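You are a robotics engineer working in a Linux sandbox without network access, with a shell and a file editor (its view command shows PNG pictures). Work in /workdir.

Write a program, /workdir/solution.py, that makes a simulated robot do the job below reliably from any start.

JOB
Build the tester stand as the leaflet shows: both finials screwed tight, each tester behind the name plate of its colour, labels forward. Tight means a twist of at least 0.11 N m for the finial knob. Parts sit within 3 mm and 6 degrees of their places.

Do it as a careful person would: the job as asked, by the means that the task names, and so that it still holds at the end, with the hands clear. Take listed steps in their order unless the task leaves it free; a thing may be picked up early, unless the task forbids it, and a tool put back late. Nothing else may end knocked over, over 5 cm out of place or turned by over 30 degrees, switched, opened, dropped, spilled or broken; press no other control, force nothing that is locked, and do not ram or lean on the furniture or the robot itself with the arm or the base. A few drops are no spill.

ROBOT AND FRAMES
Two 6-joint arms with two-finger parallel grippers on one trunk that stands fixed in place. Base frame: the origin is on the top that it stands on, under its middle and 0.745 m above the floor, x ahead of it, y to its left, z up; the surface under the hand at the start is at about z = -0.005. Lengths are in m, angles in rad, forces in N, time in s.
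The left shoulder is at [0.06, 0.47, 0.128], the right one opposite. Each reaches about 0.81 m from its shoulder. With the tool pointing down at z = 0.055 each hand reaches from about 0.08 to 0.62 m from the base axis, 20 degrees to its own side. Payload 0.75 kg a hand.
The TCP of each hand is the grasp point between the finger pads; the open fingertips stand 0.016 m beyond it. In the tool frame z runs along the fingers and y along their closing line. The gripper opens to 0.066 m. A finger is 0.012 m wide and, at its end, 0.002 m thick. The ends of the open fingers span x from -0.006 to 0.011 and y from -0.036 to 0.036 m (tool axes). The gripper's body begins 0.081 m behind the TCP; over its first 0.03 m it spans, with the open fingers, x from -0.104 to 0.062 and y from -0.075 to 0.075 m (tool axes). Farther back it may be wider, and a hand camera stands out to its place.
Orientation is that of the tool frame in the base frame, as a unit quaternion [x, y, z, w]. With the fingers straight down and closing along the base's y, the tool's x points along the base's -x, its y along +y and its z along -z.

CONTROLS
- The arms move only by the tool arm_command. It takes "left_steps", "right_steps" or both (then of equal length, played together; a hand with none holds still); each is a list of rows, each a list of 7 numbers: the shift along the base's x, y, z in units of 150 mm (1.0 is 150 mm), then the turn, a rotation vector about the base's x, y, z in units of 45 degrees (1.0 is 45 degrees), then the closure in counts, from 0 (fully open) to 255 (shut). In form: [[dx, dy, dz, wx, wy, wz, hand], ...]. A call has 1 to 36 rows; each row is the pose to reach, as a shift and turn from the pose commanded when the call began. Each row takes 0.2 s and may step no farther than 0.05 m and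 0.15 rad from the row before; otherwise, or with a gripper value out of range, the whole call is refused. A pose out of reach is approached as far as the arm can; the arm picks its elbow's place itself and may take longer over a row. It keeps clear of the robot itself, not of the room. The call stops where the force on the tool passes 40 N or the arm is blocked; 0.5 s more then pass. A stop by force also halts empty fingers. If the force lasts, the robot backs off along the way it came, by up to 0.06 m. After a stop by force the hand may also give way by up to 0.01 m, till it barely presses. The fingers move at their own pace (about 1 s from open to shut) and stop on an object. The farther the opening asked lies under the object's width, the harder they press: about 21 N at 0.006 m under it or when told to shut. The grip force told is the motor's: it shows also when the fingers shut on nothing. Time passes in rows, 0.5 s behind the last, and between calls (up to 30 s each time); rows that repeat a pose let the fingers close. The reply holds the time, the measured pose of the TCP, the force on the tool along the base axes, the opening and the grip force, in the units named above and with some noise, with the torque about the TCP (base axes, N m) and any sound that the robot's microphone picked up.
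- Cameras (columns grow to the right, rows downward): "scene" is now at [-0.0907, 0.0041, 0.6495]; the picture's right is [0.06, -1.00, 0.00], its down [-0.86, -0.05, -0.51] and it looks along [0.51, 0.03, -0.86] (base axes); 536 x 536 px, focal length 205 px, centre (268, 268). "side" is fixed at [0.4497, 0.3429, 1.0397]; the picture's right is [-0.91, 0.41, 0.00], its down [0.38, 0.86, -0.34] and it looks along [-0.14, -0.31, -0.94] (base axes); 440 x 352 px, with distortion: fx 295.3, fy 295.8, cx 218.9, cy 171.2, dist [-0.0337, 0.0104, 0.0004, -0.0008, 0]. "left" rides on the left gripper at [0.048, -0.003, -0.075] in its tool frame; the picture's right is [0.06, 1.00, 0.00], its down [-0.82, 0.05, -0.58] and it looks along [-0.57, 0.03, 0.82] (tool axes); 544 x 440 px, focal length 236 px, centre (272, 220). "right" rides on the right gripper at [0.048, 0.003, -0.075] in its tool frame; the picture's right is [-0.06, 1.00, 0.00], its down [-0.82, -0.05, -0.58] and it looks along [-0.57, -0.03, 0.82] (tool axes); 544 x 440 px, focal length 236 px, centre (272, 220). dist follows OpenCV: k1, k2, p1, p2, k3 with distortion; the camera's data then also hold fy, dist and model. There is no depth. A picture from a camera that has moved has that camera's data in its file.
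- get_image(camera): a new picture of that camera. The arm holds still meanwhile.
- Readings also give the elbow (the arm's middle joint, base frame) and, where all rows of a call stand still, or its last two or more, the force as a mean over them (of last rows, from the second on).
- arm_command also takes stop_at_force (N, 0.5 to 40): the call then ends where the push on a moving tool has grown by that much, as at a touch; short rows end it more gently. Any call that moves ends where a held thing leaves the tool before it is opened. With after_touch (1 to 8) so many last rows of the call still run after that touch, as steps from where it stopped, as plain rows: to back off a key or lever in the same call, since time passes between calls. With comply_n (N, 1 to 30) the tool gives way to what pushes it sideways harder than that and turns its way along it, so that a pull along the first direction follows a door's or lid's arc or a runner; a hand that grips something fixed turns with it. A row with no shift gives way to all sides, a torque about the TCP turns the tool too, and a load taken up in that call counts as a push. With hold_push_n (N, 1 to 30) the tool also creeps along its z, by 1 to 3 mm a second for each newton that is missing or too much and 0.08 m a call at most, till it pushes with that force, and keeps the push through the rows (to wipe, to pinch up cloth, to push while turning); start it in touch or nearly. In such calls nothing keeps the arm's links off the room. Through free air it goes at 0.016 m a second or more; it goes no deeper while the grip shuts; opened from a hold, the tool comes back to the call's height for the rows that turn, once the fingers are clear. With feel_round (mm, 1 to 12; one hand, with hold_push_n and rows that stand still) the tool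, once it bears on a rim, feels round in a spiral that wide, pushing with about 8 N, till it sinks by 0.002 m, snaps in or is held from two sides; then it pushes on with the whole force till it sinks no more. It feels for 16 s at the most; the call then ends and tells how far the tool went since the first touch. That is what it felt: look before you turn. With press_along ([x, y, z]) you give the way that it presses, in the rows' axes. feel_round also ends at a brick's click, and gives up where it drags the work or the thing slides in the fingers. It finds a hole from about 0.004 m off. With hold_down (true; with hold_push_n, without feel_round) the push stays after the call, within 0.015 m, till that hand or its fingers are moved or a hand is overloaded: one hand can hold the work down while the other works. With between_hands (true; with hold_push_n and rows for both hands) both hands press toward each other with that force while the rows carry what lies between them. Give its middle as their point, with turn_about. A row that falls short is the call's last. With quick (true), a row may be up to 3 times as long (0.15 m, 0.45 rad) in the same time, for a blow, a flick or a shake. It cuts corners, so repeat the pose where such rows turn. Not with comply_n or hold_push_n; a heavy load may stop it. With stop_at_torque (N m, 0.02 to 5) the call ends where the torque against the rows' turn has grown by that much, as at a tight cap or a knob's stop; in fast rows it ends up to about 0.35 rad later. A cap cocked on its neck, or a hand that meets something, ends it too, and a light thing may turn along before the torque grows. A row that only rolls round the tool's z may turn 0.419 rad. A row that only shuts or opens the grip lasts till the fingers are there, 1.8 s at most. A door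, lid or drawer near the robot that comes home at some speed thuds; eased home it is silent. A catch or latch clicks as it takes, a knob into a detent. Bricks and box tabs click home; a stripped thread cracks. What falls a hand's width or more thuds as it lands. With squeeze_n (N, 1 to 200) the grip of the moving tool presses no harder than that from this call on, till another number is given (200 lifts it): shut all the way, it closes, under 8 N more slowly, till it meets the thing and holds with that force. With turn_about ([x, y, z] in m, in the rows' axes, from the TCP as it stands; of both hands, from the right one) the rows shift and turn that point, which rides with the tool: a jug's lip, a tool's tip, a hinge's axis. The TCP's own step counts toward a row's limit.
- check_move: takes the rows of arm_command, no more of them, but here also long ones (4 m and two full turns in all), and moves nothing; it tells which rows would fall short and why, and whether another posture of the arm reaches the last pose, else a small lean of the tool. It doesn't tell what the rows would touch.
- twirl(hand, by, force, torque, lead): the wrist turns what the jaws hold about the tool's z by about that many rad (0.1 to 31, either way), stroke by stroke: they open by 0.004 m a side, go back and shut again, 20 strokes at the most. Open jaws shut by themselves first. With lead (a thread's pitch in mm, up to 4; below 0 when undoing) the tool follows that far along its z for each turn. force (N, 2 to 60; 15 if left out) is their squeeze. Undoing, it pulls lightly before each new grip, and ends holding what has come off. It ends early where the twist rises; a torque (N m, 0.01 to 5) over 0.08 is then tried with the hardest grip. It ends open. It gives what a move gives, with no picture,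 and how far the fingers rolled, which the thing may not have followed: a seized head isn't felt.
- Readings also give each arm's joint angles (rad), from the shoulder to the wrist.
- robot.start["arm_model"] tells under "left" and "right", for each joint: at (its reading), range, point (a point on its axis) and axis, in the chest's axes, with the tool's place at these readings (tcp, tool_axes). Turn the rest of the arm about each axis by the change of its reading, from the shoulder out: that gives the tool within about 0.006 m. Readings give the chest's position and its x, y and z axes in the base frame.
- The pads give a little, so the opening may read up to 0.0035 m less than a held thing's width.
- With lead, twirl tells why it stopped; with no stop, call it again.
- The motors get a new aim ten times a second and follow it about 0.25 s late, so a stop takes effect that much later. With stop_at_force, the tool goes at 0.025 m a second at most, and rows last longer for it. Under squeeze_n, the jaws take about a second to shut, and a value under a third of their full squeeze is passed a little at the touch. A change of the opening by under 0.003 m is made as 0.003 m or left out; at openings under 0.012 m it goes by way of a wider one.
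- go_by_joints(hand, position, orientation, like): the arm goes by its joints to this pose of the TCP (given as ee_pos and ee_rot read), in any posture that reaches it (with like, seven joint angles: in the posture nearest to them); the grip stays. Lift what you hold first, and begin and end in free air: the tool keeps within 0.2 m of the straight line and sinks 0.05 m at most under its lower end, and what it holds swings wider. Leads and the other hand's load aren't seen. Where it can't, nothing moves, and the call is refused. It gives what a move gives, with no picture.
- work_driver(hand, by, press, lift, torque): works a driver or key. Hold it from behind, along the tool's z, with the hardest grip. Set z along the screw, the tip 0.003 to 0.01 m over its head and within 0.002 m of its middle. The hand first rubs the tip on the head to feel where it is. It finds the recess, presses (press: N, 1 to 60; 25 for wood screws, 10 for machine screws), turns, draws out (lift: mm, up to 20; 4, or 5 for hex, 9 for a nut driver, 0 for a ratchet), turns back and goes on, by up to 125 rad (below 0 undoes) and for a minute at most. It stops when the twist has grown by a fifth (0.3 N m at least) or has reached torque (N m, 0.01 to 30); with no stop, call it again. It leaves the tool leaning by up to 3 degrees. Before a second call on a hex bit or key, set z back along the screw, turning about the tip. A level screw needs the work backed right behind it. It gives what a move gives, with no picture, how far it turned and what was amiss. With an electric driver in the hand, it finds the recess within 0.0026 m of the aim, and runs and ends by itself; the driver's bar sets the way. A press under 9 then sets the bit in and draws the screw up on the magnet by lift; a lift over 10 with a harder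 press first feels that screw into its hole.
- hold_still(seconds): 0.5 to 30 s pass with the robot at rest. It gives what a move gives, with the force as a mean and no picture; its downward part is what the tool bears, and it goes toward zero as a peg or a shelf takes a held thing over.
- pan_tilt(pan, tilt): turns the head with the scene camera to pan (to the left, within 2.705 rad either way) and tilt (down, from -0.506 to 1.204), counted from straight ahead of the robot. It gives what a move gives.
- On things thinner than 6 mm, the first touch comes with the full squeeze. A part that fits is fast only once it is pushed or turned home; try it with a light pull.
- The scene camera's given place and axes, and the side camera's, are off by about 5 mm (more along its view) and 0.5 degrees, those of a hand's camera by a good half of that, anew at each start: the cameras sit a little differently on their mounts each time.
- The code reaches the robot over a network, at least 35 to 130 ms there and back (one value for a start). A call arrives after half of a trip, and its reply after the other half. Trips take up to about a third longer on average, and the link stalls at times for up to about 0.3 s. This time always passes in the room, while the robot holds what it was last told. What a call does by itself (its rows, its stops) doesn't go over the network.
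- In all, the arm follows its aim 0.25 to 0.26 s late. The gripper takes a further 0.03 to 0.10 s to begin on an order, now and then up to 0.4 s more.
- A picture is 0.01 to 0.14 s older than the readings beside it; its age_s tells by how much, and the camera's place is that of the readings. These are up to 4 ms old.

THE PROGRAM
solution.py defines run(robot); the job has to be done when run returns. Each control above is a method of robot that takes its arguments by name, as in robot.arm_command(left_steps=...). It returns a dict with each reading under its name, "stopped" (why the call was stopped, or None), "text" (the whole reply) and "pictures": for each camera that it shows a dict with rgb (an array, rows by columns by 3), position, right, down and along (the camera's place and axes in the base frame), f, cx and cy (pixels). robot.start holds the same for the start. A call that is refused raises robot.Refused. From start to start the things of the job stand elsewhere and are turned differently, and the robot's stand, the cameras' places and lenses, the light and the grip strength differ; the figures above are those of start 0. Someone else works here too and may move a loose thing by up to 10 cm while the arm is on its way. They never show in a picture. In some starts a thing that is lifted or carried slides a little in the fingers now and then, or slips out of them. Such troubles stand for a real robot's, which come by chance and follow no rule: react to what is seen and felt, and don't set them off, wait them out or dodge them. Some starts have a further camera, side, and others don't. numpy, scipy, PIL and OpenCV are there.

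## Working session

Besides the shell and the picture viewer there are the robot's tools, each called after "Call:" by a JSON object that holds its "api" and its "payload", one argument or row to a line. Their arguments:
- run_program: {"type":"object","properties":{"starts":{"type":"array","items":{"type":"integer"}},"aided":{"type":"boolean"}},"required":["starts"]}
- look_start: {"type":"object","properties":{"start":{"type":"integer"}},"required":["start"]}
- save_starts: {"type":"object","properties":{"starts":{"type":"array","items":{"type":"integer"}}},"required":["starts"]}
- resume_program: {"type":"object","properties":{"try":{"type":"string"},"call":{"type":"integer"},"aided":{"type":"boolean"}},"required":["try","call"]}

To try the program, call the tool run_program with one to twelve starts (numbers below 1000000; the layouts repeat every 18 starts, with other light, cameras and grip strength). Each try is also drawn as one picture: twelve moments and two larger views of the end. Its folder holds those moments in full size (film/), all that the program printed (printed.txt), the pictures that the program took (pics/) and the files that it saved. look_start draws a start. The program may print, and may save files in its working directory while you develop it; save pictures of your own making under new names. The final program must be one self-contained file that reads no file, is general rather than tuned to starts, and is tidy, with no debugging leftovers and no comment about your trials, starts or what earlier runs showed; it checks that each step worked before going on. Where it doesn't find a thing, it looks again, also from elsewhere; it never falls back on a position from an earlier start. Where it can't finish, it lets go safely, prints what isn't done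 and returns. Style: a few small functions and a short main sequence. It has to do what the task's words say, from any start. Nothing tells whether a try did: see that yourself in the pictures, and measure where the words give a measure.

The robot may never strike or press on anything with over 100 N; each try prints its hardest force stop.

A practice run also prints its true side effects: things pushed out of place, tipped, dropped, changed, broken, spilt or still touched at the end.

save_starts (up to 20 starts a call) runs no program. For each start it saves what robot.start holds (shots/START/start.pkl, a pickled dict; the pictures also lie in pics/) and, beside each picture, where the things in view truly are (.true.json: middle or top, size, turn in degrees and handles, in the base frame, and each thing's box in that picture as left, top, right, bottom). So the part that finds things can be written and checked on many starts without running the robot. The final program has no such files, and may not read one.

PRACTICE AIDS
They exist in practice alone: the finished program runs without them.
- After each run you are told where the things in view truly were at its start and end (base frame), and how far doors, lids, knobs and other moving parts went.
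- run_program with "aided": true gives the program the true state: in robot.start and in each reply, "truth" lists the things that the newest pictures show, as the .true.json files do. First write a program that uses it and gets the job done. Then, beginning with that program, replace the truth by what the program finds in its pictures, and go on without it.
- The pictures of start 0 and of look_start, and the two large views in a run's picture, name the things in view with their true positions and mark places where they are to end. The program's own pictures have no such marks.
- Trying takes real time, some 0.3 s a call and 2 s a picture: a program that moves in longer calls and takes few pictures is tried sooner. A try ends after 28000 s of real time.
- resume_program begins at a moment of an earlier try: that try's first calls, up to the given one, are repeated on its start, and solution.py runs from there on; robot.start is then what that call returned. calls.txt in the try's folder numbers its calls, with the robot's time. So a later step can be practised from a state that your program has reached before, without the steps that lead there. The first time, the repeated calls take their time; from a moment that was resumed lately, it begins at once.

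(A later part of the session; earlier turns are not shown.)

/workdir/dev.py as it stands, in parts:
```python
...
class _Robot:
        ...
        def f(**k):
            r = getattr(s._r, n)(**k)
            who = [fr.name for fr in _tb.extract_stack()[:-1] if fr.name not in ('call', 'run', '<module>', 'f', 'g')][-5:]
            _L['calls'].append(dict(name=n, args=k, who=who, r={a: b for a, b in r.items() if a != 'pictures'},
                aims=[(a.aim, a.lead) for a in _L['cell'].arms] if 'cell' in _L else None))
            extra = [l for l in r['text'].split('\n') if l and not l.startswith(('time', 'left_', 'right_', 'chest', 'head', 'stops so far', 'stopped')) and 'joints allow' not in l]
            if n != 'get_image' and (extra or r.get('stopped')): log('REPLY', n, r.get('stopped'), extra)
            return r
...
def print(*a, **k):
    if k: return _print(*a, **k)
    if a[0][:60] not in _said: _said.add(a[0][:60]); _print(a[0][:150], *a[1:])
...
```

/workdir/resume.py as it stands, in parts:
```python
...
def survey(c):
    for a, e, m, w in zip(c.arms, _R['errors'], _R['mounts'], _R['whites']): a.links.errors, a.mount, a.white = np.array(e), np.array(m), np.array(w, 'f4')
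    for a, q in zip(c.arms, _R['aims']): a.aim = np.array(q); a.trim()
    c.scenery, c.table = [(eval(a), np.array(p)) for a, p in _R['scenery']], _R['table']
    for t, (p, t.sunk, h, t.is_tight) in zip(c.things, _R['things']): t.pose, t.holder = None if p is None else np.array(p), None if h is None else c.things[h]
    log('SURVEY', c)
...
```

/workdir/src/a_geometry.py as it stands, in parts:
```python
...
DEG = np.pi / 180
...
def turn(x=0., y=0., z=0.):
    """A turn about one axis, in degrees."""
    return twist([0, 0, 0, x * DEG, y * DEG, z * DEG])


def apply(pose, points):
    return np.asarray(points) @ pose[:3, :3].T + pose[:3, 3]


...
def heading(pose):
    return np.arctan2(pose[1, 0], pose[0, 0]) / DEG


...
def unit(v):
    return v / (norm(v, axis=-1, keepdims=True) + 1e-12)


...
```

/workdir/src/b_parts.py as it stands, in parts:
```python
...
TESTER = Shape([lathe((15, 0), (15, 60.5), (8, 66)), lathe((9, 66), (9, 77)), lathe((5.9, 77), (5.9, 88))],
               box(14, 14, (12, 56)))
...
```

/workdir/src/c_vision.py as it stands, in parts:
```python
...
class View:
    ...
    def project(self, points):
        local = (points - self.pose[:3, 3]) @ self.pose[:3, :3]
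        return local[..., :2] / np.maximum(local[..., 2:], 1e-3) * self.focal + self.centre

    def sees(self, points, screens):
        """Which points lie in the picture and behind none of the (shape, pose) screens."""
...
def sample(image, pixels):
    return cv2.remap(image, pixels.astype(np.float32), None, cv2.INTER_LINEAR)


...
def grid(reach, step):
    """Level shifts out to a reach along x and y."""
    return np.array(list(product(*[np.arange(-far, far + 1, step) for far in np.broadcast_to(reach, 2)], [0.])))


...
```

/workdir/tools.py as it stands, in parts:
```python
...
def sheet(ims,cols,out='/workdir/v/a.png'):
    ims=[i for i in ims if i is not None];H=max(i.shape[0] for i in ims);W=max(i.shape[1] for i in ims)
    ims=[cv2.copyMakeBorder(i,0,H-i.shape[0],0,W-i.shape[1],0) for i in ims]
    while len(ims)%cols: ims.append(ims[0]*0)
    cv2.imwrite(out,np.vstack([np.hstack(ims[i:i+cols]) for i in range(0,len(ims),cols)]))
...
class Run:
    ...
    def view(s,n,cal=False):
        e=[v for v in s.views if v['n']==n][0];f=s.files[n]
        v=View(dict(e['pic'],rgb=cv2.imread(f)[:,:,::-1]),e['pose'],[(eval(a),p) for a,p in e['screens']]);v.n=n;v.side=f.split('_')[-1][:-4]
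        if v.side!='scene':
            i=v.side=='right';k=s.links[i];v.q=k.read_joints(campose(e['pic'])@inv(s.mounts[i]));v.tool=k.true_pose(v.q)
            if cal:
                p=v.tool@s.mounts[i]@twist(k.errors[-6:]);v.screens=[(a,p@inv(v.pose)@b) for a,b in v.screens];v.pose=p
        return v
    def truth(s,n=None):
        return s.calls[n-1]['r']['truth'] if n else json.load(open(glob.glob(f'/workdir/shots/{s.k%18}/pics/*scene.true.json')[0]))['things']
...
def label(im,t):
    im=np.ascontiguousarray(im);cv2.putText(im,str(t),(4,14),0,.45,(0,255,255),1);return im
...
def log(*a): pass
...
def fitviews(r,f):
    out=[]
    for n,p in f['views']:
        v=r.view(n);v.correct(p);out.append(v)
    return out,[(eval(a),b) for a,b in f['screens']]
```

```bash
cd /workdir && cat dev.py smoke.py tools.py resume.py x_screw.py lg.sh ed.py build.sh t7.py
```

```text
# ================= practice-only logging
import pickle as _pk, time as _tm, traceback as _tb, sys as _sys
np.set_printoptions(precision=2, suppress=True, linewidth=170)
_L = dict(calls=[], views=[], fits=[], notes=[]); _T0 = _tm.process_time(); _W0 = _tm.time()
_logf = open('log.txt', 'w')
def _tp(t): return shift(*np.array(t['centre']) * 1000) @ turn(z=t['yaw'])
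def log(*a):
    if a[0] == 'SURVEY':
        c = a[1]; _L['survey'] = ([(t.name, _name(t.shape), t.pose, t.sunk) for t in c.things], _sol(c.scenery), len(_L['calls']))
        a = ('SURVEY missing', [t.name for t in c.things if t.pose is None], 'finials', [(t.pose[:3, 3].round(), t.pose[2, 2].round()) for t in c.finials if t.pose is not None])
    if a[0] == 'STATE':
        c = a[1]; _L.setdefault('states', []).append((len(_L['calls']), a[2].name, [(t.pose, t.sunk, c.things.index(t.holder) if t.holder else None, t.is_tight) for t in c.things])); return
    if a[0] in ('SEEN', 'HELD'):
        if a[1].shape in (FINIAL, PLINTH): return
        c = _L['cell']; T = _L['calls'][-1]['r'].get('truth')
        if not T: return
        _L['tp'] = ([t for t in T if t['name'] == 'display plinth'] + [_L.get('tp') or [t for t in _L['st'] if t['name'] == 'display plinth'][0]])[0]
        mine = inv(c.plinth.pose @ shift(z=16)) @ a[2] @ shift(*a[1].shape.middle)
        t = min(T, key=lambda t: norm((inv(_tp(_L['tp'])) @ _tp(t) - mine)[:3, 3])); true = inv(_tp(_L['tp'])) @ _tp(t)
        a = (a[0], a[1].name, '|', t['name'], true[:3, 3].round(1), 'tilt', t['tilt'], 'err', (mine - true)[:3, 3].round(1), 'yaw err %.1f' % heading(inv(true) @ mine))
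    print(f"[{len(_L['calls'])}]", *a, file=_logf, flush=True)
def _name(sh):
    for k, v in globals().items():
        if v is sh: return k
    for k, v in MATS.items():
        if v is sh: return f"MATS['{k}']"
def _sol(l): return [(_name(s), p) for s, p in l if _name(s)]
class _Robot:
    def __init__(s, r): s._r = r; s.start = r.start; s.Refused = r.Refused
    def __getattr__(s, n):
        def f(**k):
            r = getattr(s._r, n)(**k)
            who = [fr.name for fr in _tb.extract_stack()[:-1] if fr.name not in ('call', 'run', '<module>', 'f', 'g')][-5:]
            _L['calls'].append(dict(name=n, args=k, who=who, r={a: b for a, b in r.items() if a != 'pictures'},
                aims=[(a.aim, a.lead) for a in _L['cell'].arms] if 'cell' in _L else None))
            extra = [l for l in r['text'].split('\n') if l and not l.startswith(('time', 'left_', 'right_', 'chest', 'head', 'stops so far', 'stopped')) and 'joints allow' not in l]
            if n != 'get_image' and (extra or r.get('stopped')): log('REPLY', n, r.get('stopped'), extra)
            return r
        return f
_vi = View.__init__
def _v(s, picture, pose, screens=()):
    _vi(s, picture, pose, screens); s.n = len(_L['calls'])
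    _L['views'].append(dict(n=s.n, pic={k: v for k, v in picture.items() if k != 'rgb'}, pose=pose, screens=_sol(screens)))
View.__init__ = _v
_fi = Fit.__init__
def _f(s, shape, guess, views, slack, screens=(), frame=None):
    _fi(s, shape, guess, views, slack, screens, frame)
    who = _sys._getframe(1).f_code.co_name
    _L['fits'].append(dict(n=len(_L['calls']), who=who, shape=_name(shape), guess=guess, views=[(v.n, v.pose) for v in views], slack=slack, screens=_sol(screens), frame=frame, pose=s.pose, quality=s.quality, count=s.count))
    if not who.startswith('<'): log('fit', len(_L['fits']) - 1, who, _name(shape), 'q %.2f n %d' % (s.quality, s.count), 'moved', difference(s.pose, guess) / spread(1, 1))
Fit.__init__ = _f
_ci = Cell.__init__
def _c(s, robot): _ci(s, robot); _L['cell'] = s
Cell.__init__ = _c
_ti = Trouble.__init__
def _t(s, *a): _ti(s, *a); log('TROUBLE', *a, [fr.name for fr in _tb.extract_stack()[:-1]][-5:])
Trouble.__init__ = _t
_persist = persist
def persist(cell, step, thing):
    try: _persist(cell, step, thing)
    except Trouble:
        if thing.shape not in (*ROUND, PLATE) or _L.get('gave up', 0) > 1: raise
        _L['gave up'] = _L.get('gave up', 0) + 1; clear_hands(cell)
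    if thing is cell.things[-1] and _L.get('gave up'): raise Trouble('dev: skipped parts')
_print = print; _said = set()
def print(*a, **k):
    if k: return _print(*a, **k)
    if a[0][:60] not in _said: _said.add(a[0][:60]); _print(a[0][:150], *a[1:])
_run = run
def run(robot):
    _L['st'] = robot.start.get('truth')
    try: _run(_Robot(robot))
    except Exception as e: log(_tb.format_exc()); print('CRASH', repr(e))
    finally:
        c = _L.pop('cell'); _L['errors'] = [a.links.errors for a in c.arms]; _L['mounts'] = [a.mount for a in c.arms]; _L['whites'] = [a.white for a in c.arms]
        _L['things'] = [(t.name, _name(t.shape), t.pose) for t in c.things]; _L['scenery'] = _sol(c.scenery)
        _L['start'] = {a: b for a, b in robot.start.items() if a != 'pictures'}
        _L['start']['pictures'] = {n: {k: v for k, v in p.items() if k != 'rgb'} for n, p in robot.start['pictures'].items()}
        log('END cpu %.0f wall %.0f sim %.0f pics %d' % (_tm.process_time() - _T0, _tm.time() - _W0, c.readings['time'], len(_L['views'])))
        _pk.dump(_L, open('log.pkl', 'wb'))
# smoke.py run start [full]: runs solution.py on an ideal mock robot from a logged survey (vision stubbed); log in /tmp/smoke/log.txt
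import sys,os,runpy,numpy as np,tools,time
from scipy.spatial.transform import Rotation
r=tools.Run(sys.argv[1],sys.argv[2]);os.makedirs('/tmp/smoke',exist_ok=True);os.chdir('/tmp/smoke')
G={};exec(compile(open('/workdir/solution.py').read(),'/workdir/solution.py','exec'),G)
class Mock:
    class Refused(Exception): pass
    def __init__(s):
        s.P={k:tools.eepose(r.start,k) for k in('left','right')};s.W={k:66. for k in s.P};s.t=0
        s.start=dict(r.start);s.start.pop('truth',0);s.M=dict(zip(s.P,r.mounts));s.want=0
        s.A=dict(s.P);s.K={k:G['Linkage']((60,470*g,128)) for k,g in(('left',1),('right',-1))}
    def rep(s,**k):
        d=dict(stopped=None,text='',time=s.t)
        for a,P in s.P.items(): d.update({a+'_ee_pos':P[:3,3]/1000,a+'_ee_rot':Rotation.from_matrix(P[:3,:3]).as_quat(),a+'_gripper_width':s.W[a]/1000,a+'_contact_force':[0,0,0],a+'_ft_torque':[0,0,0]})
        return dict(d,**k)
    def arm_command(s,**k):
        for a in s.P:
            rows=k.get(a+'_steps')
            if rows:
                assert 1<=len(rows)<=36;P0=s.A[a];s.t+=.2*len(rows)+.5
                for w in rows:
                    P=tools.moved(P0,np.array(w[:6])*np.repeat([150,np.pi/4],3));d=tools.difference(P,s.A[a]);assert np.linalg.norm(d[:3])<=50 and np.linalg.norm(d[3:])<=.15 and 0<=w[6]<=255,d;s.A[a]=P
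                    K=s.K[a];q=K.read_joints(P);L=G['FRICTION_LEAD'];s.P[a]=K.read_pose(np.clip(K.read_joints(s.P[a]),q-L,q+L))
                s.W[a]=s.want if w[6]==255 else 66*(1-w[6]/255)
        return s.rep()
    def twirl(s,hand,**k): s.W[hand]=32;return s.rep(stopped='the twist at the wrist rose to the torque asked for')
    def pan_tilt(s,**k): return s.rep()
    def hold_still(s,**k): return s.rep()
    def get_image(s,camera):
        p=dict(r.start['pictures'][camera],rgb=np.full((440,544,3),100,'u1'))
        if camera in s.P: C=s.P[camera]@s.M[camera];p.update(position=C[:3,3]/1000,right=C[:3,0],down=C[:3,1],along=C[:3,2])
        return dict(pictures={camera:p},text='')
F=G['Fit'];fi=F.__init__
def f(s,*a,**k): fi(s,*a,**k);s.quality=.9*(s.count>0)
F.__init__=f;F.search=lambda s:None;F.refine=lambda s,x:None
G['View'].likeness=lambda s,p,h:np.ones(len(p));rl=G['read_label'];G['read_label']=lambda *a:0*np.nan_to_num(rl(*a))
sv=G['survey']
def survey(c):
    if len(sys.argv)>3: sv(c)
    th,sc,_=r.survey if hasattr(r,'survey') else (r.things,r.scenery,0)
    for a,e in zip(c.arms,r.errors): a.links.errors=e;c.robot._r.A[a.side]=c.robot._r.P[a.side]=a.links.read_pose(a.home)
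    c.call('hold_still')
    for a in c.arms: a.trim()
    c.scenery=[(eval(a,G),p) for a,p in sc]
    for t,(n,sh,p,*x) in zip(c.things,th): t.pose=p;t.sunk=(x+[0])[0]
    c.table=c.plinth.pose[2,3]
G['survey']=survey;pk=G['grasp']
def pick(c,a,t,g): c.robot._r.want=g.width;return pk(c,a,t,g)
G['grasp']=pick
sk=G['sink'];G['sink']=lambda a,most,step=5:sk(a,most-12.5-1e-6,(most-12.5)/2)
np.seterr(all='ignore');G['run'](Mock());print(os.popen('grep -A30 Traceback log.txt;tail -1 log.txt').read())
import glob,pickle,sys
exec(''.join(open(f).read() for f in sorted(glob.glob('/workdir/src/[a-y]_*.py'))))
np.set_printoptions(precision=2,suppress=True,linewidth=150)
def draw(view,items,scale=1,crop=None,flip=True):
    im=view.rgb[:,:,::-1].clip(0,255).astype('u1');im=cv2.resize(im,None,fx=scale,fy=scale,interpolation=cv2.INTER_CUBIC);allp=[]
    for k,(sh,po,*scr) in enumerate(items):
        o=Outline(view,sh,po,po,scr[0] if scr else ())
        for u in o.pixels: cv2.circle(im,tuple(np.rint((u+.5)*scale-.5).astype(int).tolist()),1,[(0,0,255),(0,255,0),(255,255,0)][k%3],-1)
        allp.append(view.project(apply(po,sh.middle)))
    if crop:
        c=np.clip(allp[0]*scale,crop/2,np.array(im.shape[1::-1])-crop/2).astype(int);im=im[c[1]-crop//2:c[1]+crop//2,c[0]-crop//2:c[0]+crop//2]
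    return np.ascontiguousarray(im[::-1,::-1] if flip else im)
def sheet(ims,cols,out='/workdir/v/a.png'):
    ims=[i for i in ims if i is not None];H=max(i.shape[0] for i in ims);W=max(i.shape[1] for i in ims)
    ims=[cv2.copyMakeBorder(i,0,H-i.shape[0],0,W-i.shape[1],0) for i in ims]
    while len(ims)%cols: ims.append(ims[0]*0)
    cv2.imwrite(out,np.vstack([np.hstack(ims[i:i+cols]) for i in range(0,len(ims),cols)]))
def campose(c):
    T=np.eye(4);T[:3,:3]=Rotation.from_matrix(np.c_[c['right'],c['down'],c['along']]).as_matrix();T[:3,3]=np.array(c['position'])*1000;return T
def eepose(r,s):
    T=np.eye(4);T[:3,:3]=Rotation.from_quat(r[s+'_ee_rot']).as_matrix();T[:3,3]=np.array(r[s+'_ee_pos'])*1000;return T
def tri(obs):
    A=np.zeros((3,3));b=np.zeros(3)
    for v,uv in obs:
        d=unit(v.pose[:3,:3]@np.r_[(np.array(uv)-v.centre)/v.focal,1]);M=np.eye(3)-np.outer(d,d);A+=M;b+=M@v.pose[:3,3]
    return np.linalg.solve(A,b)
def onplane(v,uv,z):
    d=v.pose[:3,:3]@np.r_[(np.array(uv)-v.centre)/v.focal,1];return v.pose[:3,3]+d*(z-v.pose[2,3])/d[2]

import json,os
class Run:
    def __init__(s,n=None,k='*'):
        s.dir=sorted(glob.glob('/workdir/runs/*'))[-1] if n is None else glob.glob('/workdir/runs/%03d_start%s'%(int(n),k))[0]
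        s.__dict__.update(pickle.load(open(s.dir+'/log.pkl','rb')));s.k=int(s.dir.split('start')[1]);s.cache={}
        fs=sorted((int(os.path.basename(f).split('_')[0]),f) for f in glob.glob(s.dir+'/pics/*.png'));ns=[i+1 for i,c in enumerate(s.calls) if c['name']=='get_image']
        s.files=dict(zip(ns[::-1],[f for _,f in fs][::-1]))
        s.links=[Linkage((60,y,128)) for y in(470,-470)]
        for l,e in zip(s.links,s.errors): l.errors=e
    def view(s,n,cal=False):
        e=[v for v in s.views if v['n']==n][0];f=s.files[n]
        v=View(dict(e['pic'],rgb=cv2.imread(f)[:,:,::-1]),e['pose'],[(eval(a),p) for a,p in e['screens']]);v.n=n;v.side=f.split('_')[-1][:-4]
        if v.side!='scene':
            i=v.side=='right';k=s.links[i];v.q=k.read_joints(campose(e['pic'])@inv(s.mounts[i]));v.tool=k.true_pose(v.q)
            if cal:
                p=v.tool@s.mounts[i]@twist(k.errors[-6:]);v.screens=[(a,p@inv(v.pose)@b) for a,b in v.screens];v.pose=p
        return v
    def truth(s,n=None):
        return s.calls[n-1]['r']['truth'] if n else json.load(open(glob.glob(f'/workdir/shots/{s.k%18}/pics/*scene.true.json')[0]))['things']
    def showfit(s,i,scale=1,crop=None,nv=3):
        f=s.fits[i];out=[]
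        for n,p in f['views'][:nv]:
            v=s.view(n);v.screens=[(a,p@inv(v.pose)@b) for a,b in v.screens];v.pose=p
            out.append(label(draw(v,[(eval(f['shape']),f['pose'],[(eval(a),b) for a,b in f['screens']])],scale,crop,v.side!='scene'),f"fit{i} pic{n} q{f['quality']:.2f}"))
        return out
    def pic(s,n,scale=1):
        f=s.files[n];im=cv2.imread(f)
        if 'scene' not in f and 'side' not in f: im=im[::-1,::-1]
        return label(cv2.resize(im,None,fx=scale,fy=scale,interpolation=cv2.INTER_AREA if scale<1 else cv2.INTER_CUBIC),f.split('/')[-1][:-4])
def label(im,t):
    im=np.ascontiguousarray(im);cv2.putText(im,str(t),(4,14),0,.45,(0,255,255),1);return im
def fake_cell(r):
    class R: start=r.start
    c=Cell(R)
    for a,e in zip(c.arms,r.errors): a.links.errors=e.copy()
    return c
def surveyed(n,k):
    r=Run(n,k);c=fake_cell(r);S=[];V=[]
    for f in r.fits:
        if f['who']=='sight_plinth':
            m,p=f['views'][0];v=r.view(m);v.arm=c.arms[v.side=='right'];V.append(v)
            if f['count']>120 and f['quality']>.45:
                g=Fit(PLINTH,f['pose'],[v],spread(8,3.5),frame=v.pose);c.plinth.pose=shift(*g.pose[:3,3])@turn(z=heading(g.pose))
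                S.append((v,inv(g.pose)@v.pose,np.linalg.cholesky(inv(9*inv(g.information)+np.diag(spread(.3,.06)**2))).T))
    calibrate(c,S)
    for v in V: v.correct(v.arm.camera(v.q))
    o=r.view(r.views[0]['n']);f=Fit(PLINTH,c.plinth.pose,[o],spread(8,.7),frame=o.pose);o.correct(c.plinth.pose@inv(f.pose)@o.pose)
    c.table=c.plinth.pose[2,3]
    return r,c,o,V
LINK=LOWER_LINK
for _f in('a','b'):
    if os.path.exists(f'/workdir/v/{_f}.png'): os.remove(f'/workdir/v/{_f}.png')

def furnished(n,k):
    r,c,o,V=surveyed(n,k)
    for sh,ar,re in((LEAFLET,(530,0),(120,150)),(MATS['left'],(330,270),(130,130)),(MATS['right'],(330,-290),(130,130))):
        f=find_large(sh,o,(*ar,c.table),re,range(-116,-63,2));g=Fit(sh,f.pose,V,spread([4,4,0],[0,0,1]),c.solids());c.scenery.append((sh,g.pose))
    return r,c,o,V
def tpose(t): return shift(*np.r_[t['centre'][:2],t['foot_top_z'][0]]*1000)@turn(z=t['yaw'])
def log(*a): pass
def restored(r,things=None,scenery=None,n=None):
    c=fake_cell(r);c.readings=dict([k for k in r.calls[:n] if 'left_ee_pos' in k['r']][-1]['r'])
    c.scenery=[(eval(a),p) for a,p in scenery or r.scenery]
    for t,(nm,sh,p,*x) in zip(c.things,things or r.things):
        t.pose=p
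        if x: t.sunk=x[0]
    c.table=c.plinth.pose[2,3]
    for a in c.arms: a.trim()
    return c
def zoom(r,n,p,half=30,size=280,items=()):
    """crop of picture n about world point p (half-width in mm)"""
    v=r.view(n);fs=[q for f in r.fits for m,q in f['views'] if m==n]
    if fs: v.correct(fs[-1])
    p=np.array(p,float);u=v.project(p[None])[0];s=size/2/(half*v.focal/apply(inv(v.pose),p)[2])
    if s<0 or not((u>0).all() and (u<v.size).all()): return None
    M=np.array([[-s,0,size/2+s*u[0]],[0,-s,size/2+s*u[1]]]);im=cv2.warpAffine(cv2.imread(r.files[n]),M,(size,size),flags=cv2.INTER_CUBIC)
    im=(255*(im/255.)**.75).astype('u1')
    for k,(sh,po) in enumerate(items):
        for w in Outline(v,sh,po,po,()).pixels: cv2.circle(im,tuple(np.rint(M@np.r_[w,1]).astype(int).tolist()),1,[(0,0,255),(0,255,0),(255,255,0)][k%3],-1)
    return label(im,f'{r.k}:{n}')
def lastfit(r,n,shape): return [f for f in r.fits if f['n']<=n and f['shape']==shape][-1]['pose']
def fitviews(r,f):
    out=[]
    for n,p in f['views']:
        v=r.view(n);v.correct(p);out.append(v)
    return out,[(eval(a),b) for a,b in f['screens']]
# resume.py RUN START CALL [extra.py]: appends the logged state at CALL (a STATE point) to solution.py, for resume_program
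import sys,pickle,base64,zlib
from tools import *
r=Run(sys.argv[1],sys.argv[2]);n=int(sys.argv[3]);st=[s for s in r.states if s[0]<=n][-1];print('state at',st[0],st[1])
if hasattr(r,'whites'): W=r.whites
else:
    W=[]
    for s in('left','right'):
        T=[(r.view(f['views'][0][0]),f['pose']) for f in r.fits if f['who']=='sight_plinth' and f['quality']>.55 and s in r.files[f['views'][0][0]]][:5]
        W.append(np.percentile(np.vstack([sample(v.rgb,v.project(apply(p,[grid((120,80),10)+[0,0,32]])))[0] for v,p in T]),60,axis=0).astype('f4'))
if int(sys.argv[1])>19: A=[a for a,_ in r.calls[n]['aims']]
else:
    A=[]
    for s,K in zip(('left','right'),r.links):
        C=K.read_pose(K.read_joints(eepose(r.start,s))+USUAL_SAG)
        for c in r.calls[:n]:
            w=c['args'].get(s+'_steps')
            if w: C=eepose(c['r'],s) if c['r']['stopped'] else moved(C,np.array(w[-1][:6])*np.repeat([150,np.pi/4],3))
        A.append(K.read_joints(C))
L=lambda x:None if x is None else np.asarray(x).tolist()
D=dict(aims=[L(a) for a in A],errors=[L(e) for e in r.errors],mounts=[L(m) for m in r.mounts],whites=[L(w) for w in W],scenery=[(a,L(p)) for a,p in r.survey[1]],table=float(r.survey[0][0][2][2,3]),things=[(L(p),*x) for p,*x in st[2]])
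open('solution.py','a').write('''
_R = %r
_ri = _Robot.__init__
def _r(s, r):
    _ri(s, r); p = dict(position=[0,0,0], right=[1,0,0], down=[0,1,0], along=[0,0,1])
    s.start = dict(r.hold_still(seconds=0.5), pictures=dict(left=p, right=p)); _L['st'] = r.get_image(camera='scene').get('truth')
_Robot.__init__ = _r
def survey(c):
    for a, e, m, w in zip(c.arms, _R['errors'], _R['mounts'], _R['whites']): a.links.errors, a.mount, a.white = np.array(e), np.array(m), np.array(w, 'f4')
    for a, q in zip(c.arms, _R['aims']): a.aim = np.array(q); a.trim()
    c.scenery, c.table = [(eval(a), np.array(p)) for a, p in _R['scenery']], _R['table']
    for t, (p, t.sunk, h, t.is_tight) in zip(c.things, _R['things']): t.pose, t.holder = None if p is None else np.array(p), None if h is None else c.things[h]
    log('SURVEY', c)
'''%D+(open(sys.argv[4]).read() if len(sys.argv)>4 else ''))
PECKS = [(4, 0), (0, 3), (-2.3, 0), (0, -1.6), (1, 0), (0, 0)]
FINIAL_TORQUE = 0.5
def build(cell):
    survey(cell); bring(cell, cell.finials[1])
#!/bin/bash
# lg.sh run start from to [extra-exclude-regex]
grep -v -E "sight_plinth|colour|survey|${5:-zzzz}" /workdir/runs/$(printf %03d $1)_start$2/log.txt | awk -F'[][]' -v a=$3 -v b=$4 '$2>=a && $2<=b' | sed -E 's/ +/ /g; s/\[ /[/g; s/ \]/]/g; s/-?0\. /0 /g; s/np.float64|array//g; s/ moved / /; s/\(the readings.*measured one//' | cut -c1-${W:-190}
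def sub(f,old,new):
    f='/workdir/src/'+[n for n in __import__('os').listdir('/workdir/src') if n.startswith(f+'_')][0] if len(f)==1 else f
    s=open(f).read();assert s.count(old)==1,(f,old,s.count(old));open(f,'w').write(s.replace(old,new))
def span(f,a,b,new):
    f='/workdir/src/'+[n for n in __import__('os').listdir('/workdir/src') if n.startswith(f+'_')][0] if len(f)==1 else f
    s=open(f).read();i=s.index(a);j=s.index(b,i) if b else len(s);open(f,'w').write(s[:i]+new+s[j:])
#!/bin/bash
# build.sh        -> practice build (with logging);  build.sh final -> clean build (drops lines ending in "# LOG")
cd /workdir
if [ "$1" = final ]; then cat src/*.py | grep -v '# LOG$' > solution.py; else cat src/*.py $1 dev.py > solution.py; fi
python3 -m py_compile solution.py
# offline dry run of the planner on layouts (truth + rough finial places)
from lay import *
import time,tools
FIN={1:[(174,-265,-1),(201,-452,1)],4:[(290,-140,1),(359,-342,1)],14:[(257,-178,1),(300,-375,1)]}
PIX={2:[(699,269,1),(743,217,1)],5:[(1204,202,1),(1360,208,1)],10:[(179,533,-1),(293,607,1)],15:[(686,645,-1),(843,608,1)],17:[(1234,600,1),(1374,653,1)]}
def prepared(k):
    c=cached(k);m=dict(c.scenery)[MATS['right']]
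    F=FIN.get(k) or [(*apply(m,p)[:2],1) for p in((-80,-90,0),(70,-80,0))]
    if k in PIX:
        p=c.readings['pictures']['scene'];v=View(p,camera_pose(p));F=[(*onplane(v,(220+u%520/2,200+w%360/2),c.table+15)[:2],s) for u,w,s in PIX[k]]
    for t,(x,y,s) in zip(c.finials,F): t.pose=shift(x,y,surface_height(c,np.array([[x,y,0.]]))[0])@resting(FINIAL,turn(x=180*(s<0)))
    return c
def dry(c):
    res=[]
    for i in range(4):
        by=plinth_slide(c)
        if by is None: break
        g=c.plinth.pose=moved(c.plinth.pose,by);res+=[f'plinth {g[:2,3].round()} {heading(g):.0f}']
    for t in c.things[1:]:
        if t.pose is None: res.append('MISSING '+t.name);t.pose=t.seat.pose;continue
        out=[]
        for i in range(6):
            g=t.seat
            t.is_tight=True
            if t.is_done: break
            try: m=plan(c,t,g)
            except Trouble as e: out.append('FAIL(%d,%d)'%(len(ways(c,t,Spot(t.pose,t.sunk,t.holder))),len(ways(c,t,g))));c.move(t,g.pose);t.holder=g.holder;t.sunk=g.depth;break
            c.move(t,m.spot.pose);t.holder=m.spot.holder;t.sunk=m.spot.depth
            out.append(f"{m.arm.side[0]}{m.grip.tilt}w{m.grip.width}k{m.risk:.1f}"+(">%d,%d"%tuple(m.spot.pose[:2,3]) if m.spot.holder is not t.base or not m.spot.depth else ''))
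        if len(out)!=1 or 'FAIL' in out[0] or m.risk>.35: res.append(t.name.replace('finial of the','fin')+' '+' '.join(out))
    return res
if __name__=='__main__':
    for k in sys.argv[1:]:
        t0=time.time();print(k,' | '.join(dry(prepared(int(k)))),'%.0fs'%(time.time()-t0),flush=True)
```

```bash
cd /workdir && for k in 0 1 3 5; do echo == $k; grep -E "(SEEN|HELD) .*tester|label in hand" runs/018_start$k/log.txt | sed -E 's/ +/ /g' | cut -c1-130 | awk '{printf "%s\n",$0}' | head -60 | sed -E 's/tester \| [a-z ]*//; s/tilt/t/' | paste - - | cut -c1-220; done
```

```text
== 0
== 1
[1291] SEEN blue [301.8 211.7 42. ] t 0 err [-2.8 4.2 -0.8] yaw err -3.1	[1304] label in hand 1.0
[1304] HELD blue [-63.1 31.8 110. ] t 2 err [ 0.1 -0.1 -0.6] yaw err -2.0	[1317] label in hand -2.0
[1317] HELD blue [-63.3 34.8 73. ] t 1 err [-0.7 -0.2 -0. ] yaw err -3.8	[1322] SEEN blue [-64.2 33.8 73. ] t 0 err [-0.4 0.5 0.5] yaw err -4.1
[1366] SEEN purple [240. 146.5 42. ] t 0 err [0.2 3.7 0. ] yaw err 2.9	[1380] label in hand 0.0
[1380] HELD purple [ 66.8 36.4 113. ] t 2 err [-0.5 1.3 -0.4] yaw err 2.9	[1395] label in hand 2.0
[1395] HELD purple [64.8 35.3 74. ] t 3 err [-1.1 1.7 -0.2] yaw err 4.5	[1400] SEEN purple [64.9 33.3 73. ] t 0 err [-0.4 0.9 1. ] yaw err 3.8
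[1405] SEEN amber [330.6 160.6 42. ] t 0 err [-0.5 1.9 -0.2] yaw err -15.4	[1407] SEEN amber [330.6 160.6 42. ] t 0 err [-0. 2.4 0. ] yaw err 5.6
[1409] SEEN amber [330.6 160.6 42. ] t 0 err [-0.5 2.3 -0. ] yaw err 31.6	[1411] SEEN amber [330.6 160.6 42. ] t 0 err [-0.5 2.2 -0. ] yaw err 5.6
[1413] SEEN amber [330.6 160.6 42. ] t 0 err [-0.6 1.9 -0.2] yaw err -11.4	[1415] SEEN amber [330.6 160.6 42. ] t 0 err [-0.4 2.3 0.3] yaw err 11.6
[1417] SEEN amber [330.6 160.6 42. ] t 0 err [-0.5 2.1 0.1] yaw err -9.4	[1419] SEEN amber [330.6 160.6 42. ] t 0 err [-0.3 2.4 0.5] yaw err 6.6
[1454] SEEN amber [330.6 160.6 42. ] t 0 err [-0.9 1.8 -0.2] yaw err 32.6	[1456] SEEN amber [330.6 160.6 42. ] t 0 err [-0.7 1.9 0. ] yaw err 6.6
[1458] SEEN amber [330.6 160.6 42. ] t 0 err [-1.1 1.6 -0.2] yaw err -10.4	[1460] SEEN amber [330.6 160.6 42. ] t 0 err [-1.2 2.1 0.1] yaw err 2.6
[1462] SEEN amber [330.6 160.6 42. ] t 0 err [-1.1 1.7 -0.1] yaw err -9.4	[1464] SEEN amber [330.6 160.6 42. ] t 0 err [-1. 2.1 0.2] yaw err 1.6
[1466] SEEN amber [330.6 160.6 42. ] t 0 err [-1.1 1.9 0. ] yaw err -11.4	[1468] SEEN amber [330.6 160.6 42. ] t 0 err [-0.9 1.9 0.1] yaw err 1.6
[1503] SEEN amber [330.6 160.6 42. ] t 0 err [-0.8 1.7 -0.2] yaw err -6.3	[1518] label in hand 6.0
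[1518] HELD amber [-72.8 -35.6 79. ] t 2 err [-0.1 -0.1 0.4] yaw err -1.0	[1530] label in hand -1.0
[1530] HELD amber [-75.8 -36.7 44. ] t 0 err [-0.6 -0.5 -0.3] yaw err -1.9	[1535] SEEN amber [-75.8 -36.7 44. ] t 0 err [-0.5 -0.2 1.2] yaw err -1.0
[1539] SEEN pink [212.1 202.5 42. ] t 0 err [-1.3 1. 0.2] yaw err 1.7	[1554] label in hand 0.0
[1554] HELD pink [ 4.4 -38.9 84. ] t 3 err [ 0.4 0.2 -0.4] yaw err 1.7	[1568] label in hand 1.0
[1568] HELD pink [ -0.7 -38. 44. ] t 1 err [-0.1 -0.4 1. ] yaw err 2.8	[1573] SEEN pink [ 0.3 -38. 44. ] t 0 err [ 0.1 -0.4 1.2] yaw err 1.0
[1577] SEEN green [376. 207.2 42. ] t 0 err [ 0.1 1.5 -0.2] yaw err 6.6	[1579] SEEN green [376. 207.2 42. ] t 0 err [-0.1 1.6 -0.3] yaw err 4.6
[1594] label in hand -2.0	[1594] HELD green [ 80.2 -33.2 84. ] t 2 err [-0. 0.7 -0.4] yaw err 2.2
[1610] label in hand 1.0	[1610] HELD green [ 73.4 -37.5 44. ] t 1 err [0.6 0.3 0.1] yaw err 3.2
[1615] SEEN green [ 74.4 -38.4 44. ] t 0 err [-0.3 0.9 0.8] yaw err 3.0	
== 3
[1000] SEEN blue [186.5 274.5 42. ] t 0 err [-3.2 0.8 -0.9] yaw err 6.3	[1012] label in hand 7.0
[1012] HELD blue [256.9 -28. 60. ] t 3 err [ 0.2 -0.1 -0.5] yaw err 12.9	[1020] label in hand 0.0
[1020] HELD blue [256. -28.5 28. ] t 0 err [-0.1 -0.1 -0.9] yaw err 12.3	[1024] SEEN blue [256. -28.5 28. ] t 0 err [ 0.6 -0.1 -2. ] yaw err 98.3
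[1029] SEEN blue [256. -28.5 28. ] t 0 err [ 1.3 1. -2.1] yaw err 3.3	[1031] SEEN blue [256. -28.5 28. ] t 0 err [ 1. -0.3 -2.3] yaw err 3.3
[1044] label in hand 0.0	[1044] HELD blue [-65.3 33.5 135. ] t 4 err [-0.8 0.6 -0.7] yaw err 4.1
[1058] label in hand 0.0	[1058] HELD blue [-64.8 34.9 73. ] t 1 err [-0.9 -0.1 -0.8] yaw err 3.6
[1063] SEEN blue [-64.4 34. 73. ] t 0 err [-0.6 -0.6 1.2] yaw err 6.0	[1152] SEEN purple [185.7 198. 42. ] t 0 err [-2. 1.6 0.8] yaw err 5.2
[1167] label in hand 0.0	[1167] HELD purple [ 62.2 34.5 111. ] t 1 err [-1.4 0.6 -0.2] yaw err 4.8
[1182] label in hand 1.0	[1182] HELD purple [64.4 32.2 73. ] t 2 err [-0.6 -0. -0.8] yaw err 6.2
[1187] SEEN purple [63.5 31.8 73. ] t 0 err [-0.8 -0.7 0.1] yaw err 5.0	[1190] SEEN amber [269.9 251.7 42. ] t 0 err [-1.5 0.7 1.8] yaw err 3.0
[1203] label in hand -1.0	[1203] HELD amber [-72.9 -30.7 81. ] t 3 err [-0.1 -1.6 0.9] yaw err 1.3
[1212] label in hand 0.0	[1212] HELD amber [-77.9 -36.3 58. ] t 3 err [ 0.3 -1.4 -0.1] yaw err 1.8
[1215] label in hand 1.0	[1215] HELD amber [-81.1 -38.9 89. ] t 3 err [ 0.7 -1. 0.8] yaw err 2.7
[1230] label in hand 0.0	[1230] HELD amber [-76.6 -36.8 44. ] t 1 err [ 0.2 -1.1 0.3] yaw err 2.2
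[1235] SEEN amber [-75.7 -36.4 44. ] t 0 err [ 0.3 -1.4 0.6] yaw err 1.0	[1239] SEEN pink [122.3 234.7 42. ] t 0 err [-1. 0.6 1.6] yaw err 4.1
[1253] label in hand -3.0	[1253] HELD pink [ 0.9 -32.7 83. ] t 3 err [-0.3 -1.3 1.2] yaw err 0.6
[1263] label in hand 1.0	[1263] HELD pink [ -5.4 -35.6 60. ] t 2 err [ 0.4 -1.1 1.7] yaw err 1.4
[1266] label in hand 1.0	[1266] HELD pink [-10. -37.8 87. ] t 2 err [-0.3 -1.2 1.1] yaw err 2.6
[1280] label in hand -1.0	[1280] HELD pink [ -1.9 -36.2 44. ] t 1 err [ 0.9 -1. 0.9] yaw err 0.9
[1285] SEEN pink [ -0.6 -36.7 44. ] t 0 err [ 0.5 -0.4 0.8] yaw err 1.0	[1289] SEEN green [267.5 342.1 42. ] t 0 err [-0.9 1.7 1.9] yaw err 5.0
[1303] label in hand -2.0	[1303] HELD green [ 76. -32.9 85. ] t 3 err [0.1 0.3 1.6] yaw err 3.1
[1315] label in hand 10.0	[1315] HELD green [ 75.5 -36.5 44. ] t 1 err [-0.5 0.1 1.3] yaw err 12.6
[1320] SEEN green [ 74.6 -36.9 44. ] t 0 err [ 0.4 -0.2 1.2] yaw err 7.0	
== 5
[813] SEEN blue [277. 231. 42.] t 0 err [ 0.4 -1.1 0.7] yaw err 1.8	[826] label in hand 12.0
[826] HELD blue [-65. 37. 109.] t 2 err [0.7 0.3 1.2] yaw err 2.2	[838] label in hand 5.0
[838] HELD blue [-65. 34. 73.] t 2 err [0.2 1. 0.7] yaw err 6.9	[843] SEEN blue [-65. 33. 73.] t 0 err [1.1 0.6 0.6] yaw err 9.1
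[846] SEEN blue [-65. 33. 73.] t 0 err [ 1.1 -0.3 0.6] yaw err 4.1	[858] label in hand 0.0
[858] HELD blue [-65. 35. 116.] t 0 err [0.8 0. 1. ] yaw err 4.2	[875] label in hand -1.0
[875] HELD blue [-65. 32. 73.] t 0 err [ 0.4 -0.2 -0.2] yaw err 3.4	[880] SEEN blue [-65. 32. 73.] t 0 err [ 0.4 -0.1 1. ] yaw err 5.9
[938] SEEN purple [245. 143. 42.] t 0 err [ 1.6 -2. 0.5] yaw err 2.6	[952] label in hand 0.0
[952] HELD purple [ 62. 36. 110.] t 1 err [ 1.1 -0.1 -0.7] yaw err 2.9	[964] label in hand 1.0
[964] HELD purple [62. 34. 73.] t 0 err [ 0.7 0.1 -0.1] yaw err 4.4	[969] SEEN purple [63. 34. 73.] t 0 err [0.3 0. 0.3] yaw err 3.2
[973] SEEN amber [344. 150. 42.] t 0 err [ 1. 0.1 -1. ] yaw err 3.8	[975] SEEN amber [344. 150. 42.] t 0 err [ 0.9 -0.3 -0.9] yaw err 4.8
[989] label in hand -2.0	[989] HELD amber [-75. -39. 77.] t 1 err [ 0.4 -0.4 1.2] yaw err 2.5
[1003] label in hand 0.0	[1003] HELD amber [-76. -37. 44.] t 1 err [0.4 0.1 0.5] yaw err 2.6
[1008] SEEN amber [-76. -38. 44.] t 0 err [0.8 0.6 0.9] yaw err 2.0	[1012] SEEN pink [204. 205. 42.] t 0 err [ 0.8 -0.3 -1.1] yaw err 3.9
[1026] label in hand -2.0	[1026] HELD pink [ -0. -35. 86.] t 3 err [ 0.1 -0.2 1.2] yaw err 1.9
[1041] label in hand 1.0	[1041] HELD pink [ -0. -36. 44.] t 1 err [ 0.5 -0. 0.5] yaw err 3.1
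[1046] SEEN pink [ -0. -37. 44.] t 0 err [ 0.6 -0.1 0.9] yaw err 3.0	[1050] SEEN green [353. 220. 42.] t 0 err [ 1.3 -0.7 -1.7] yaw err 5.8
[1052] SEEN green [353. 220. 42.] t 0 err [ 1.2 -0.8 -2. ] yaw err 4.8	[1065] label in hand -2.0
[1065] HELD green [ 77. -33. 87.] t 3 err [-0.3 0.1 0.2] yaw err 2.1	[1078] label in hand 1.0
[1078] HELD green [ 75. -36. 44.] t 1 err [ 0.1 -0.7 -0.1] yaw err 3.3	[1083] SEEN green [ 74. -37. 44.] t 0 err [0.5 0. 0.9] yaw err 3.0
```

View /workdir/start0/pics/000_scene.png

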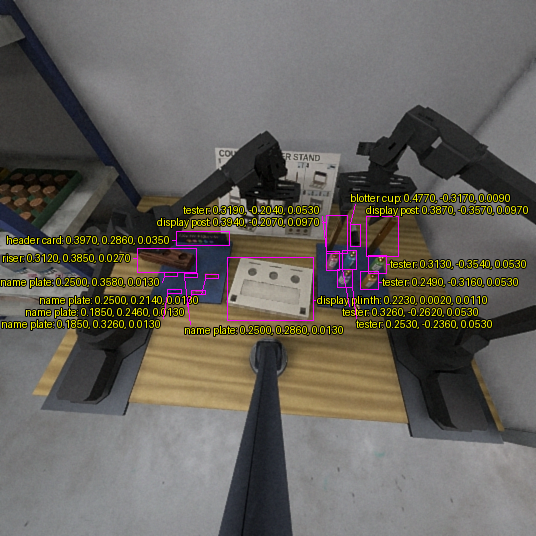

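```bash
cd /workdir && cat > t17.py <<'EOF'
# dataset of tester views with true yaw
from tools import *
def whites(r):
    if hasattr(r,'whites'): return r.whites
    W=[]
    for s in('left','right'):
        T=[(r.view(f['views'][0][0]),f['pose']) for f in r.fits if f['who']=='sight_plinth' and f['quality']>.55 and s in r.files[f['views'][0][0]]][:5]
        W.append(np.percentile(np.vstack([sample(v.rgb,v.project(apply(p,[grid((120,80),10)+[0,0,32]])))[0] for v,p in T]),60,axis=0).astype('f4'))
    r.whites=W;return W
def dataset(n,k):
    r=Run(n,k);out=[];whites(r)
    L=[l for l in open(r.dir+'/log.txt') if ('SEEN' in l or 'HELD' in l) and 'tester |' in l]
    for l in L:
        m=int(l[1:l.index(']')]);err=float(l.split('yaw err')[1])
        fs=[f for f in r.fits if f['n']==m and f['shape']=='TESTER'];f=fs[0] if len(fs)<2 or fs[1]['quality']<fs[0]['quality']+.06 else fs[1]
        T=r.calls[m-1]['r']['truth'];pl=[t for c in r.calls[:m] for t in c['r'].get('truth',[]) if t['name']=='display plinth'][-1]
        P=[g for g in r.fits if g['n']<=m and g['shape']=='PLINTH' and g['who']=='track' and g['quality']>.45][-1]['pose']
        dy=heading(P)-pl['yaw']
        t=min([t for t in T if t['name']=='tester'],key=lambda t:norm(np.array(t['centre'])*1000-apply(f['pose'],TESTER.middle)))
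        pose=f['pose']@turn(z=t['yaw']+dy-heading(f['pose']))
        out.append(dict(r=r,m=m,kind=l.split()[1],col=l.split()[2],err=err,fit=f,pose=pose))
    return out
def views(d):
    V,S=fitviews(d['r'],d['fit'])
    for v in V: v.arm=type('A',(),dict(white=d['r'].whites[v.side=='right']))
    return V,S
def unwrap(v,pose,S):
    a=np.arange(-150,150,1.);o=np.c_[np.sin(a*DEG),-np.cos(a*DEG),0*a]
    P=apply(pose,15*o[None]+np.outer(np.arange(62,0,-.75),[0,0,1])[:,None]);im=sample(v.rgb,v.project(P))[:,:,::-1]
    eye=apply(inv(pose),v.pose[:3,3]);fac=(o*unit(eye*[1,1,0]-15*o)).sum(1)
    seen=v.sees(P.reshape(-1,3),S).reshape(P.shape[:2])&(fac>0)
    im=(im*np.where(seen,1,0.3)[...,None]*(fac>0)[:,None]).clip(0,255).astype('u1');im[::4,[150-68,150,150+68]]=(0,0,255);return im
if __name__=='__main__':
    ims=[]
    for k in sys.argv[2:]:
        for d in dataset(sys.argv[1],k):
            V,S=views(d)
            for v in V: ims.append(label(unwrap(v,d['pose'],S),f"{d['m']} {d['kind'][0]} {v.side[0]} {d['err']}"))
    sheet(ims[:60],5)
EOF
python3 t17.py 18 5 3; python3 -c "
from tools import *
r=Run(18,5);print([t for t in r.calls[812]['r']['truth'] if t['name']=='tester'][:2])"
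```

```text
[{'name': 'tester', 'centre': [0.322, -0.356, 0.056], 'size': [0.03, 0.03, 0.088], 'yaw': -139.0, 'tilt': 0, 'foot_top_z': [0.012, 0.1]}, {'name': 'tester', 'centre': [0.377, -0.216, 0.056], 'size': [0.03, 0.03, 0.088], 'yaw': -59.0, 'tilt': 0, 'foot_top_z': [0.012, 0.1]}]
```

View /workdir/v/a.png

```text
The path /workdir/v/a.png does not exist. Please provide a valid path.
```

```bash
cd /workdir && python3 t17.py 18 5 3
```

```text
(no output)
```

View /workdir/v/a.png

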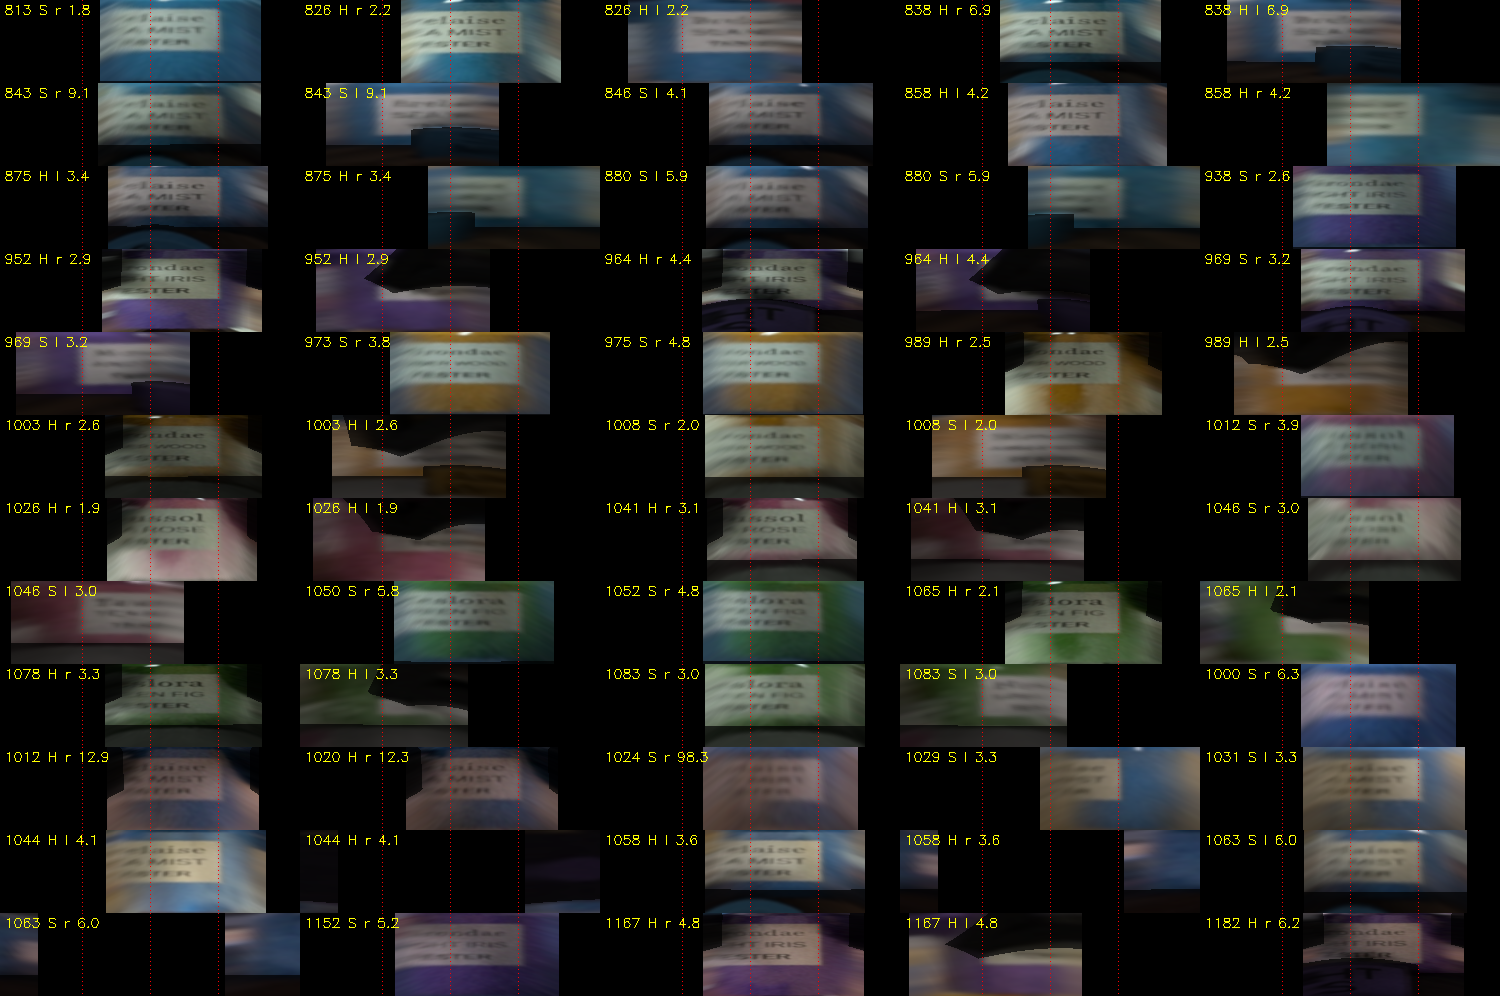

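```bash
cd /workdir && ls runs && cat > t18.py <<'EOF'
# cache of label cases: (tag, views, screens, true pose)
from t17 import *
C=[]
def pack(v): return dict(rgb=cv2.imread(r.files[v.n])[:,:,::-1],f=v.focal,cx=v.centre[0]+.5,cy=v.centre[1]+.5),v.pose,[(nm(a),b) for a,b in v.screens],r.whites[v.side=='right']
def nm(sh):
    for k,v in vars(tools).items():
        if v is sh: return k
import tools
for k in (1,3,5):
    for d in dataset(18,k):
        r=d['r'];C.append(dict(run=(18,k),tag=f"{k}:{d['m']}{d['kind'][0]} {d['col']}",fit=d['fit'],pose=d['pose'],near=True))
for dd in sorted(glob.glob('runs/*')):
    n,k=int(dd[5:8]),int(dd.split('start')[1])
    if not 9<=n<=18 or not os.path.exists(dd+'/log.pkl'): continue
    r=Run(n,k)
    if not hasattr(r,'survey'): continue
    T=r.truth();pl=[t for t in T if t['name']=='display plinth'][0];dy=heading(r.survey[0][0][2])-pl['yaw']
    for name,sh,p,*_ in r.survey[0]:
        if sh=='TESTER' and p is not None:
            t=min([t for t in T if t['name']=='tester'],key=lambda t:norm(np.array(t['centre'])*1000-apply(p,TESTER.middle)))
            if norm(np.array(t['centre'])*1000-apply(p,TESTER.middle))>12: continue
            fs=[f for f in r.fits if f['shape']=='TESTER' and f['n']<=r.survey[2] and norm(f['pose'][:3,3]-p[:3,3])<1e-3]
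            if fs: C.append(dict(run=(n,k),tag=f'{n}/{k} {name[:5]}',fit=fs[0],pose=p@turn(z=t['yaw']+dy-heading(p)),near=False))
pickle.dump(C,open('v/labels.pkl','wb'));print(len(C),sum(c['near'] for c in C))
EOF
python3 t18.py; python3 t17.py 18 1
```

```text
002_start1
003_start1
004_start1
005_start1
006_start1
007_start1
008_start0
008_start10
008_start13
008_start14
008_start15
008_start2
008_start3
008_start7
008_start8
009_start0
009_start14
010_start0
010_start1
010_start14
011_start2
012_start0
012_start1
012_start14
012_start4
012_start7
013_start0
013_start1
013_start14
013_start4
014_start4
015_start4
015_start8
016_start4
017_start4
018_start0
018_start1
018_start3
018_start5
019_start5
020_start5
021_start5
127 92
```

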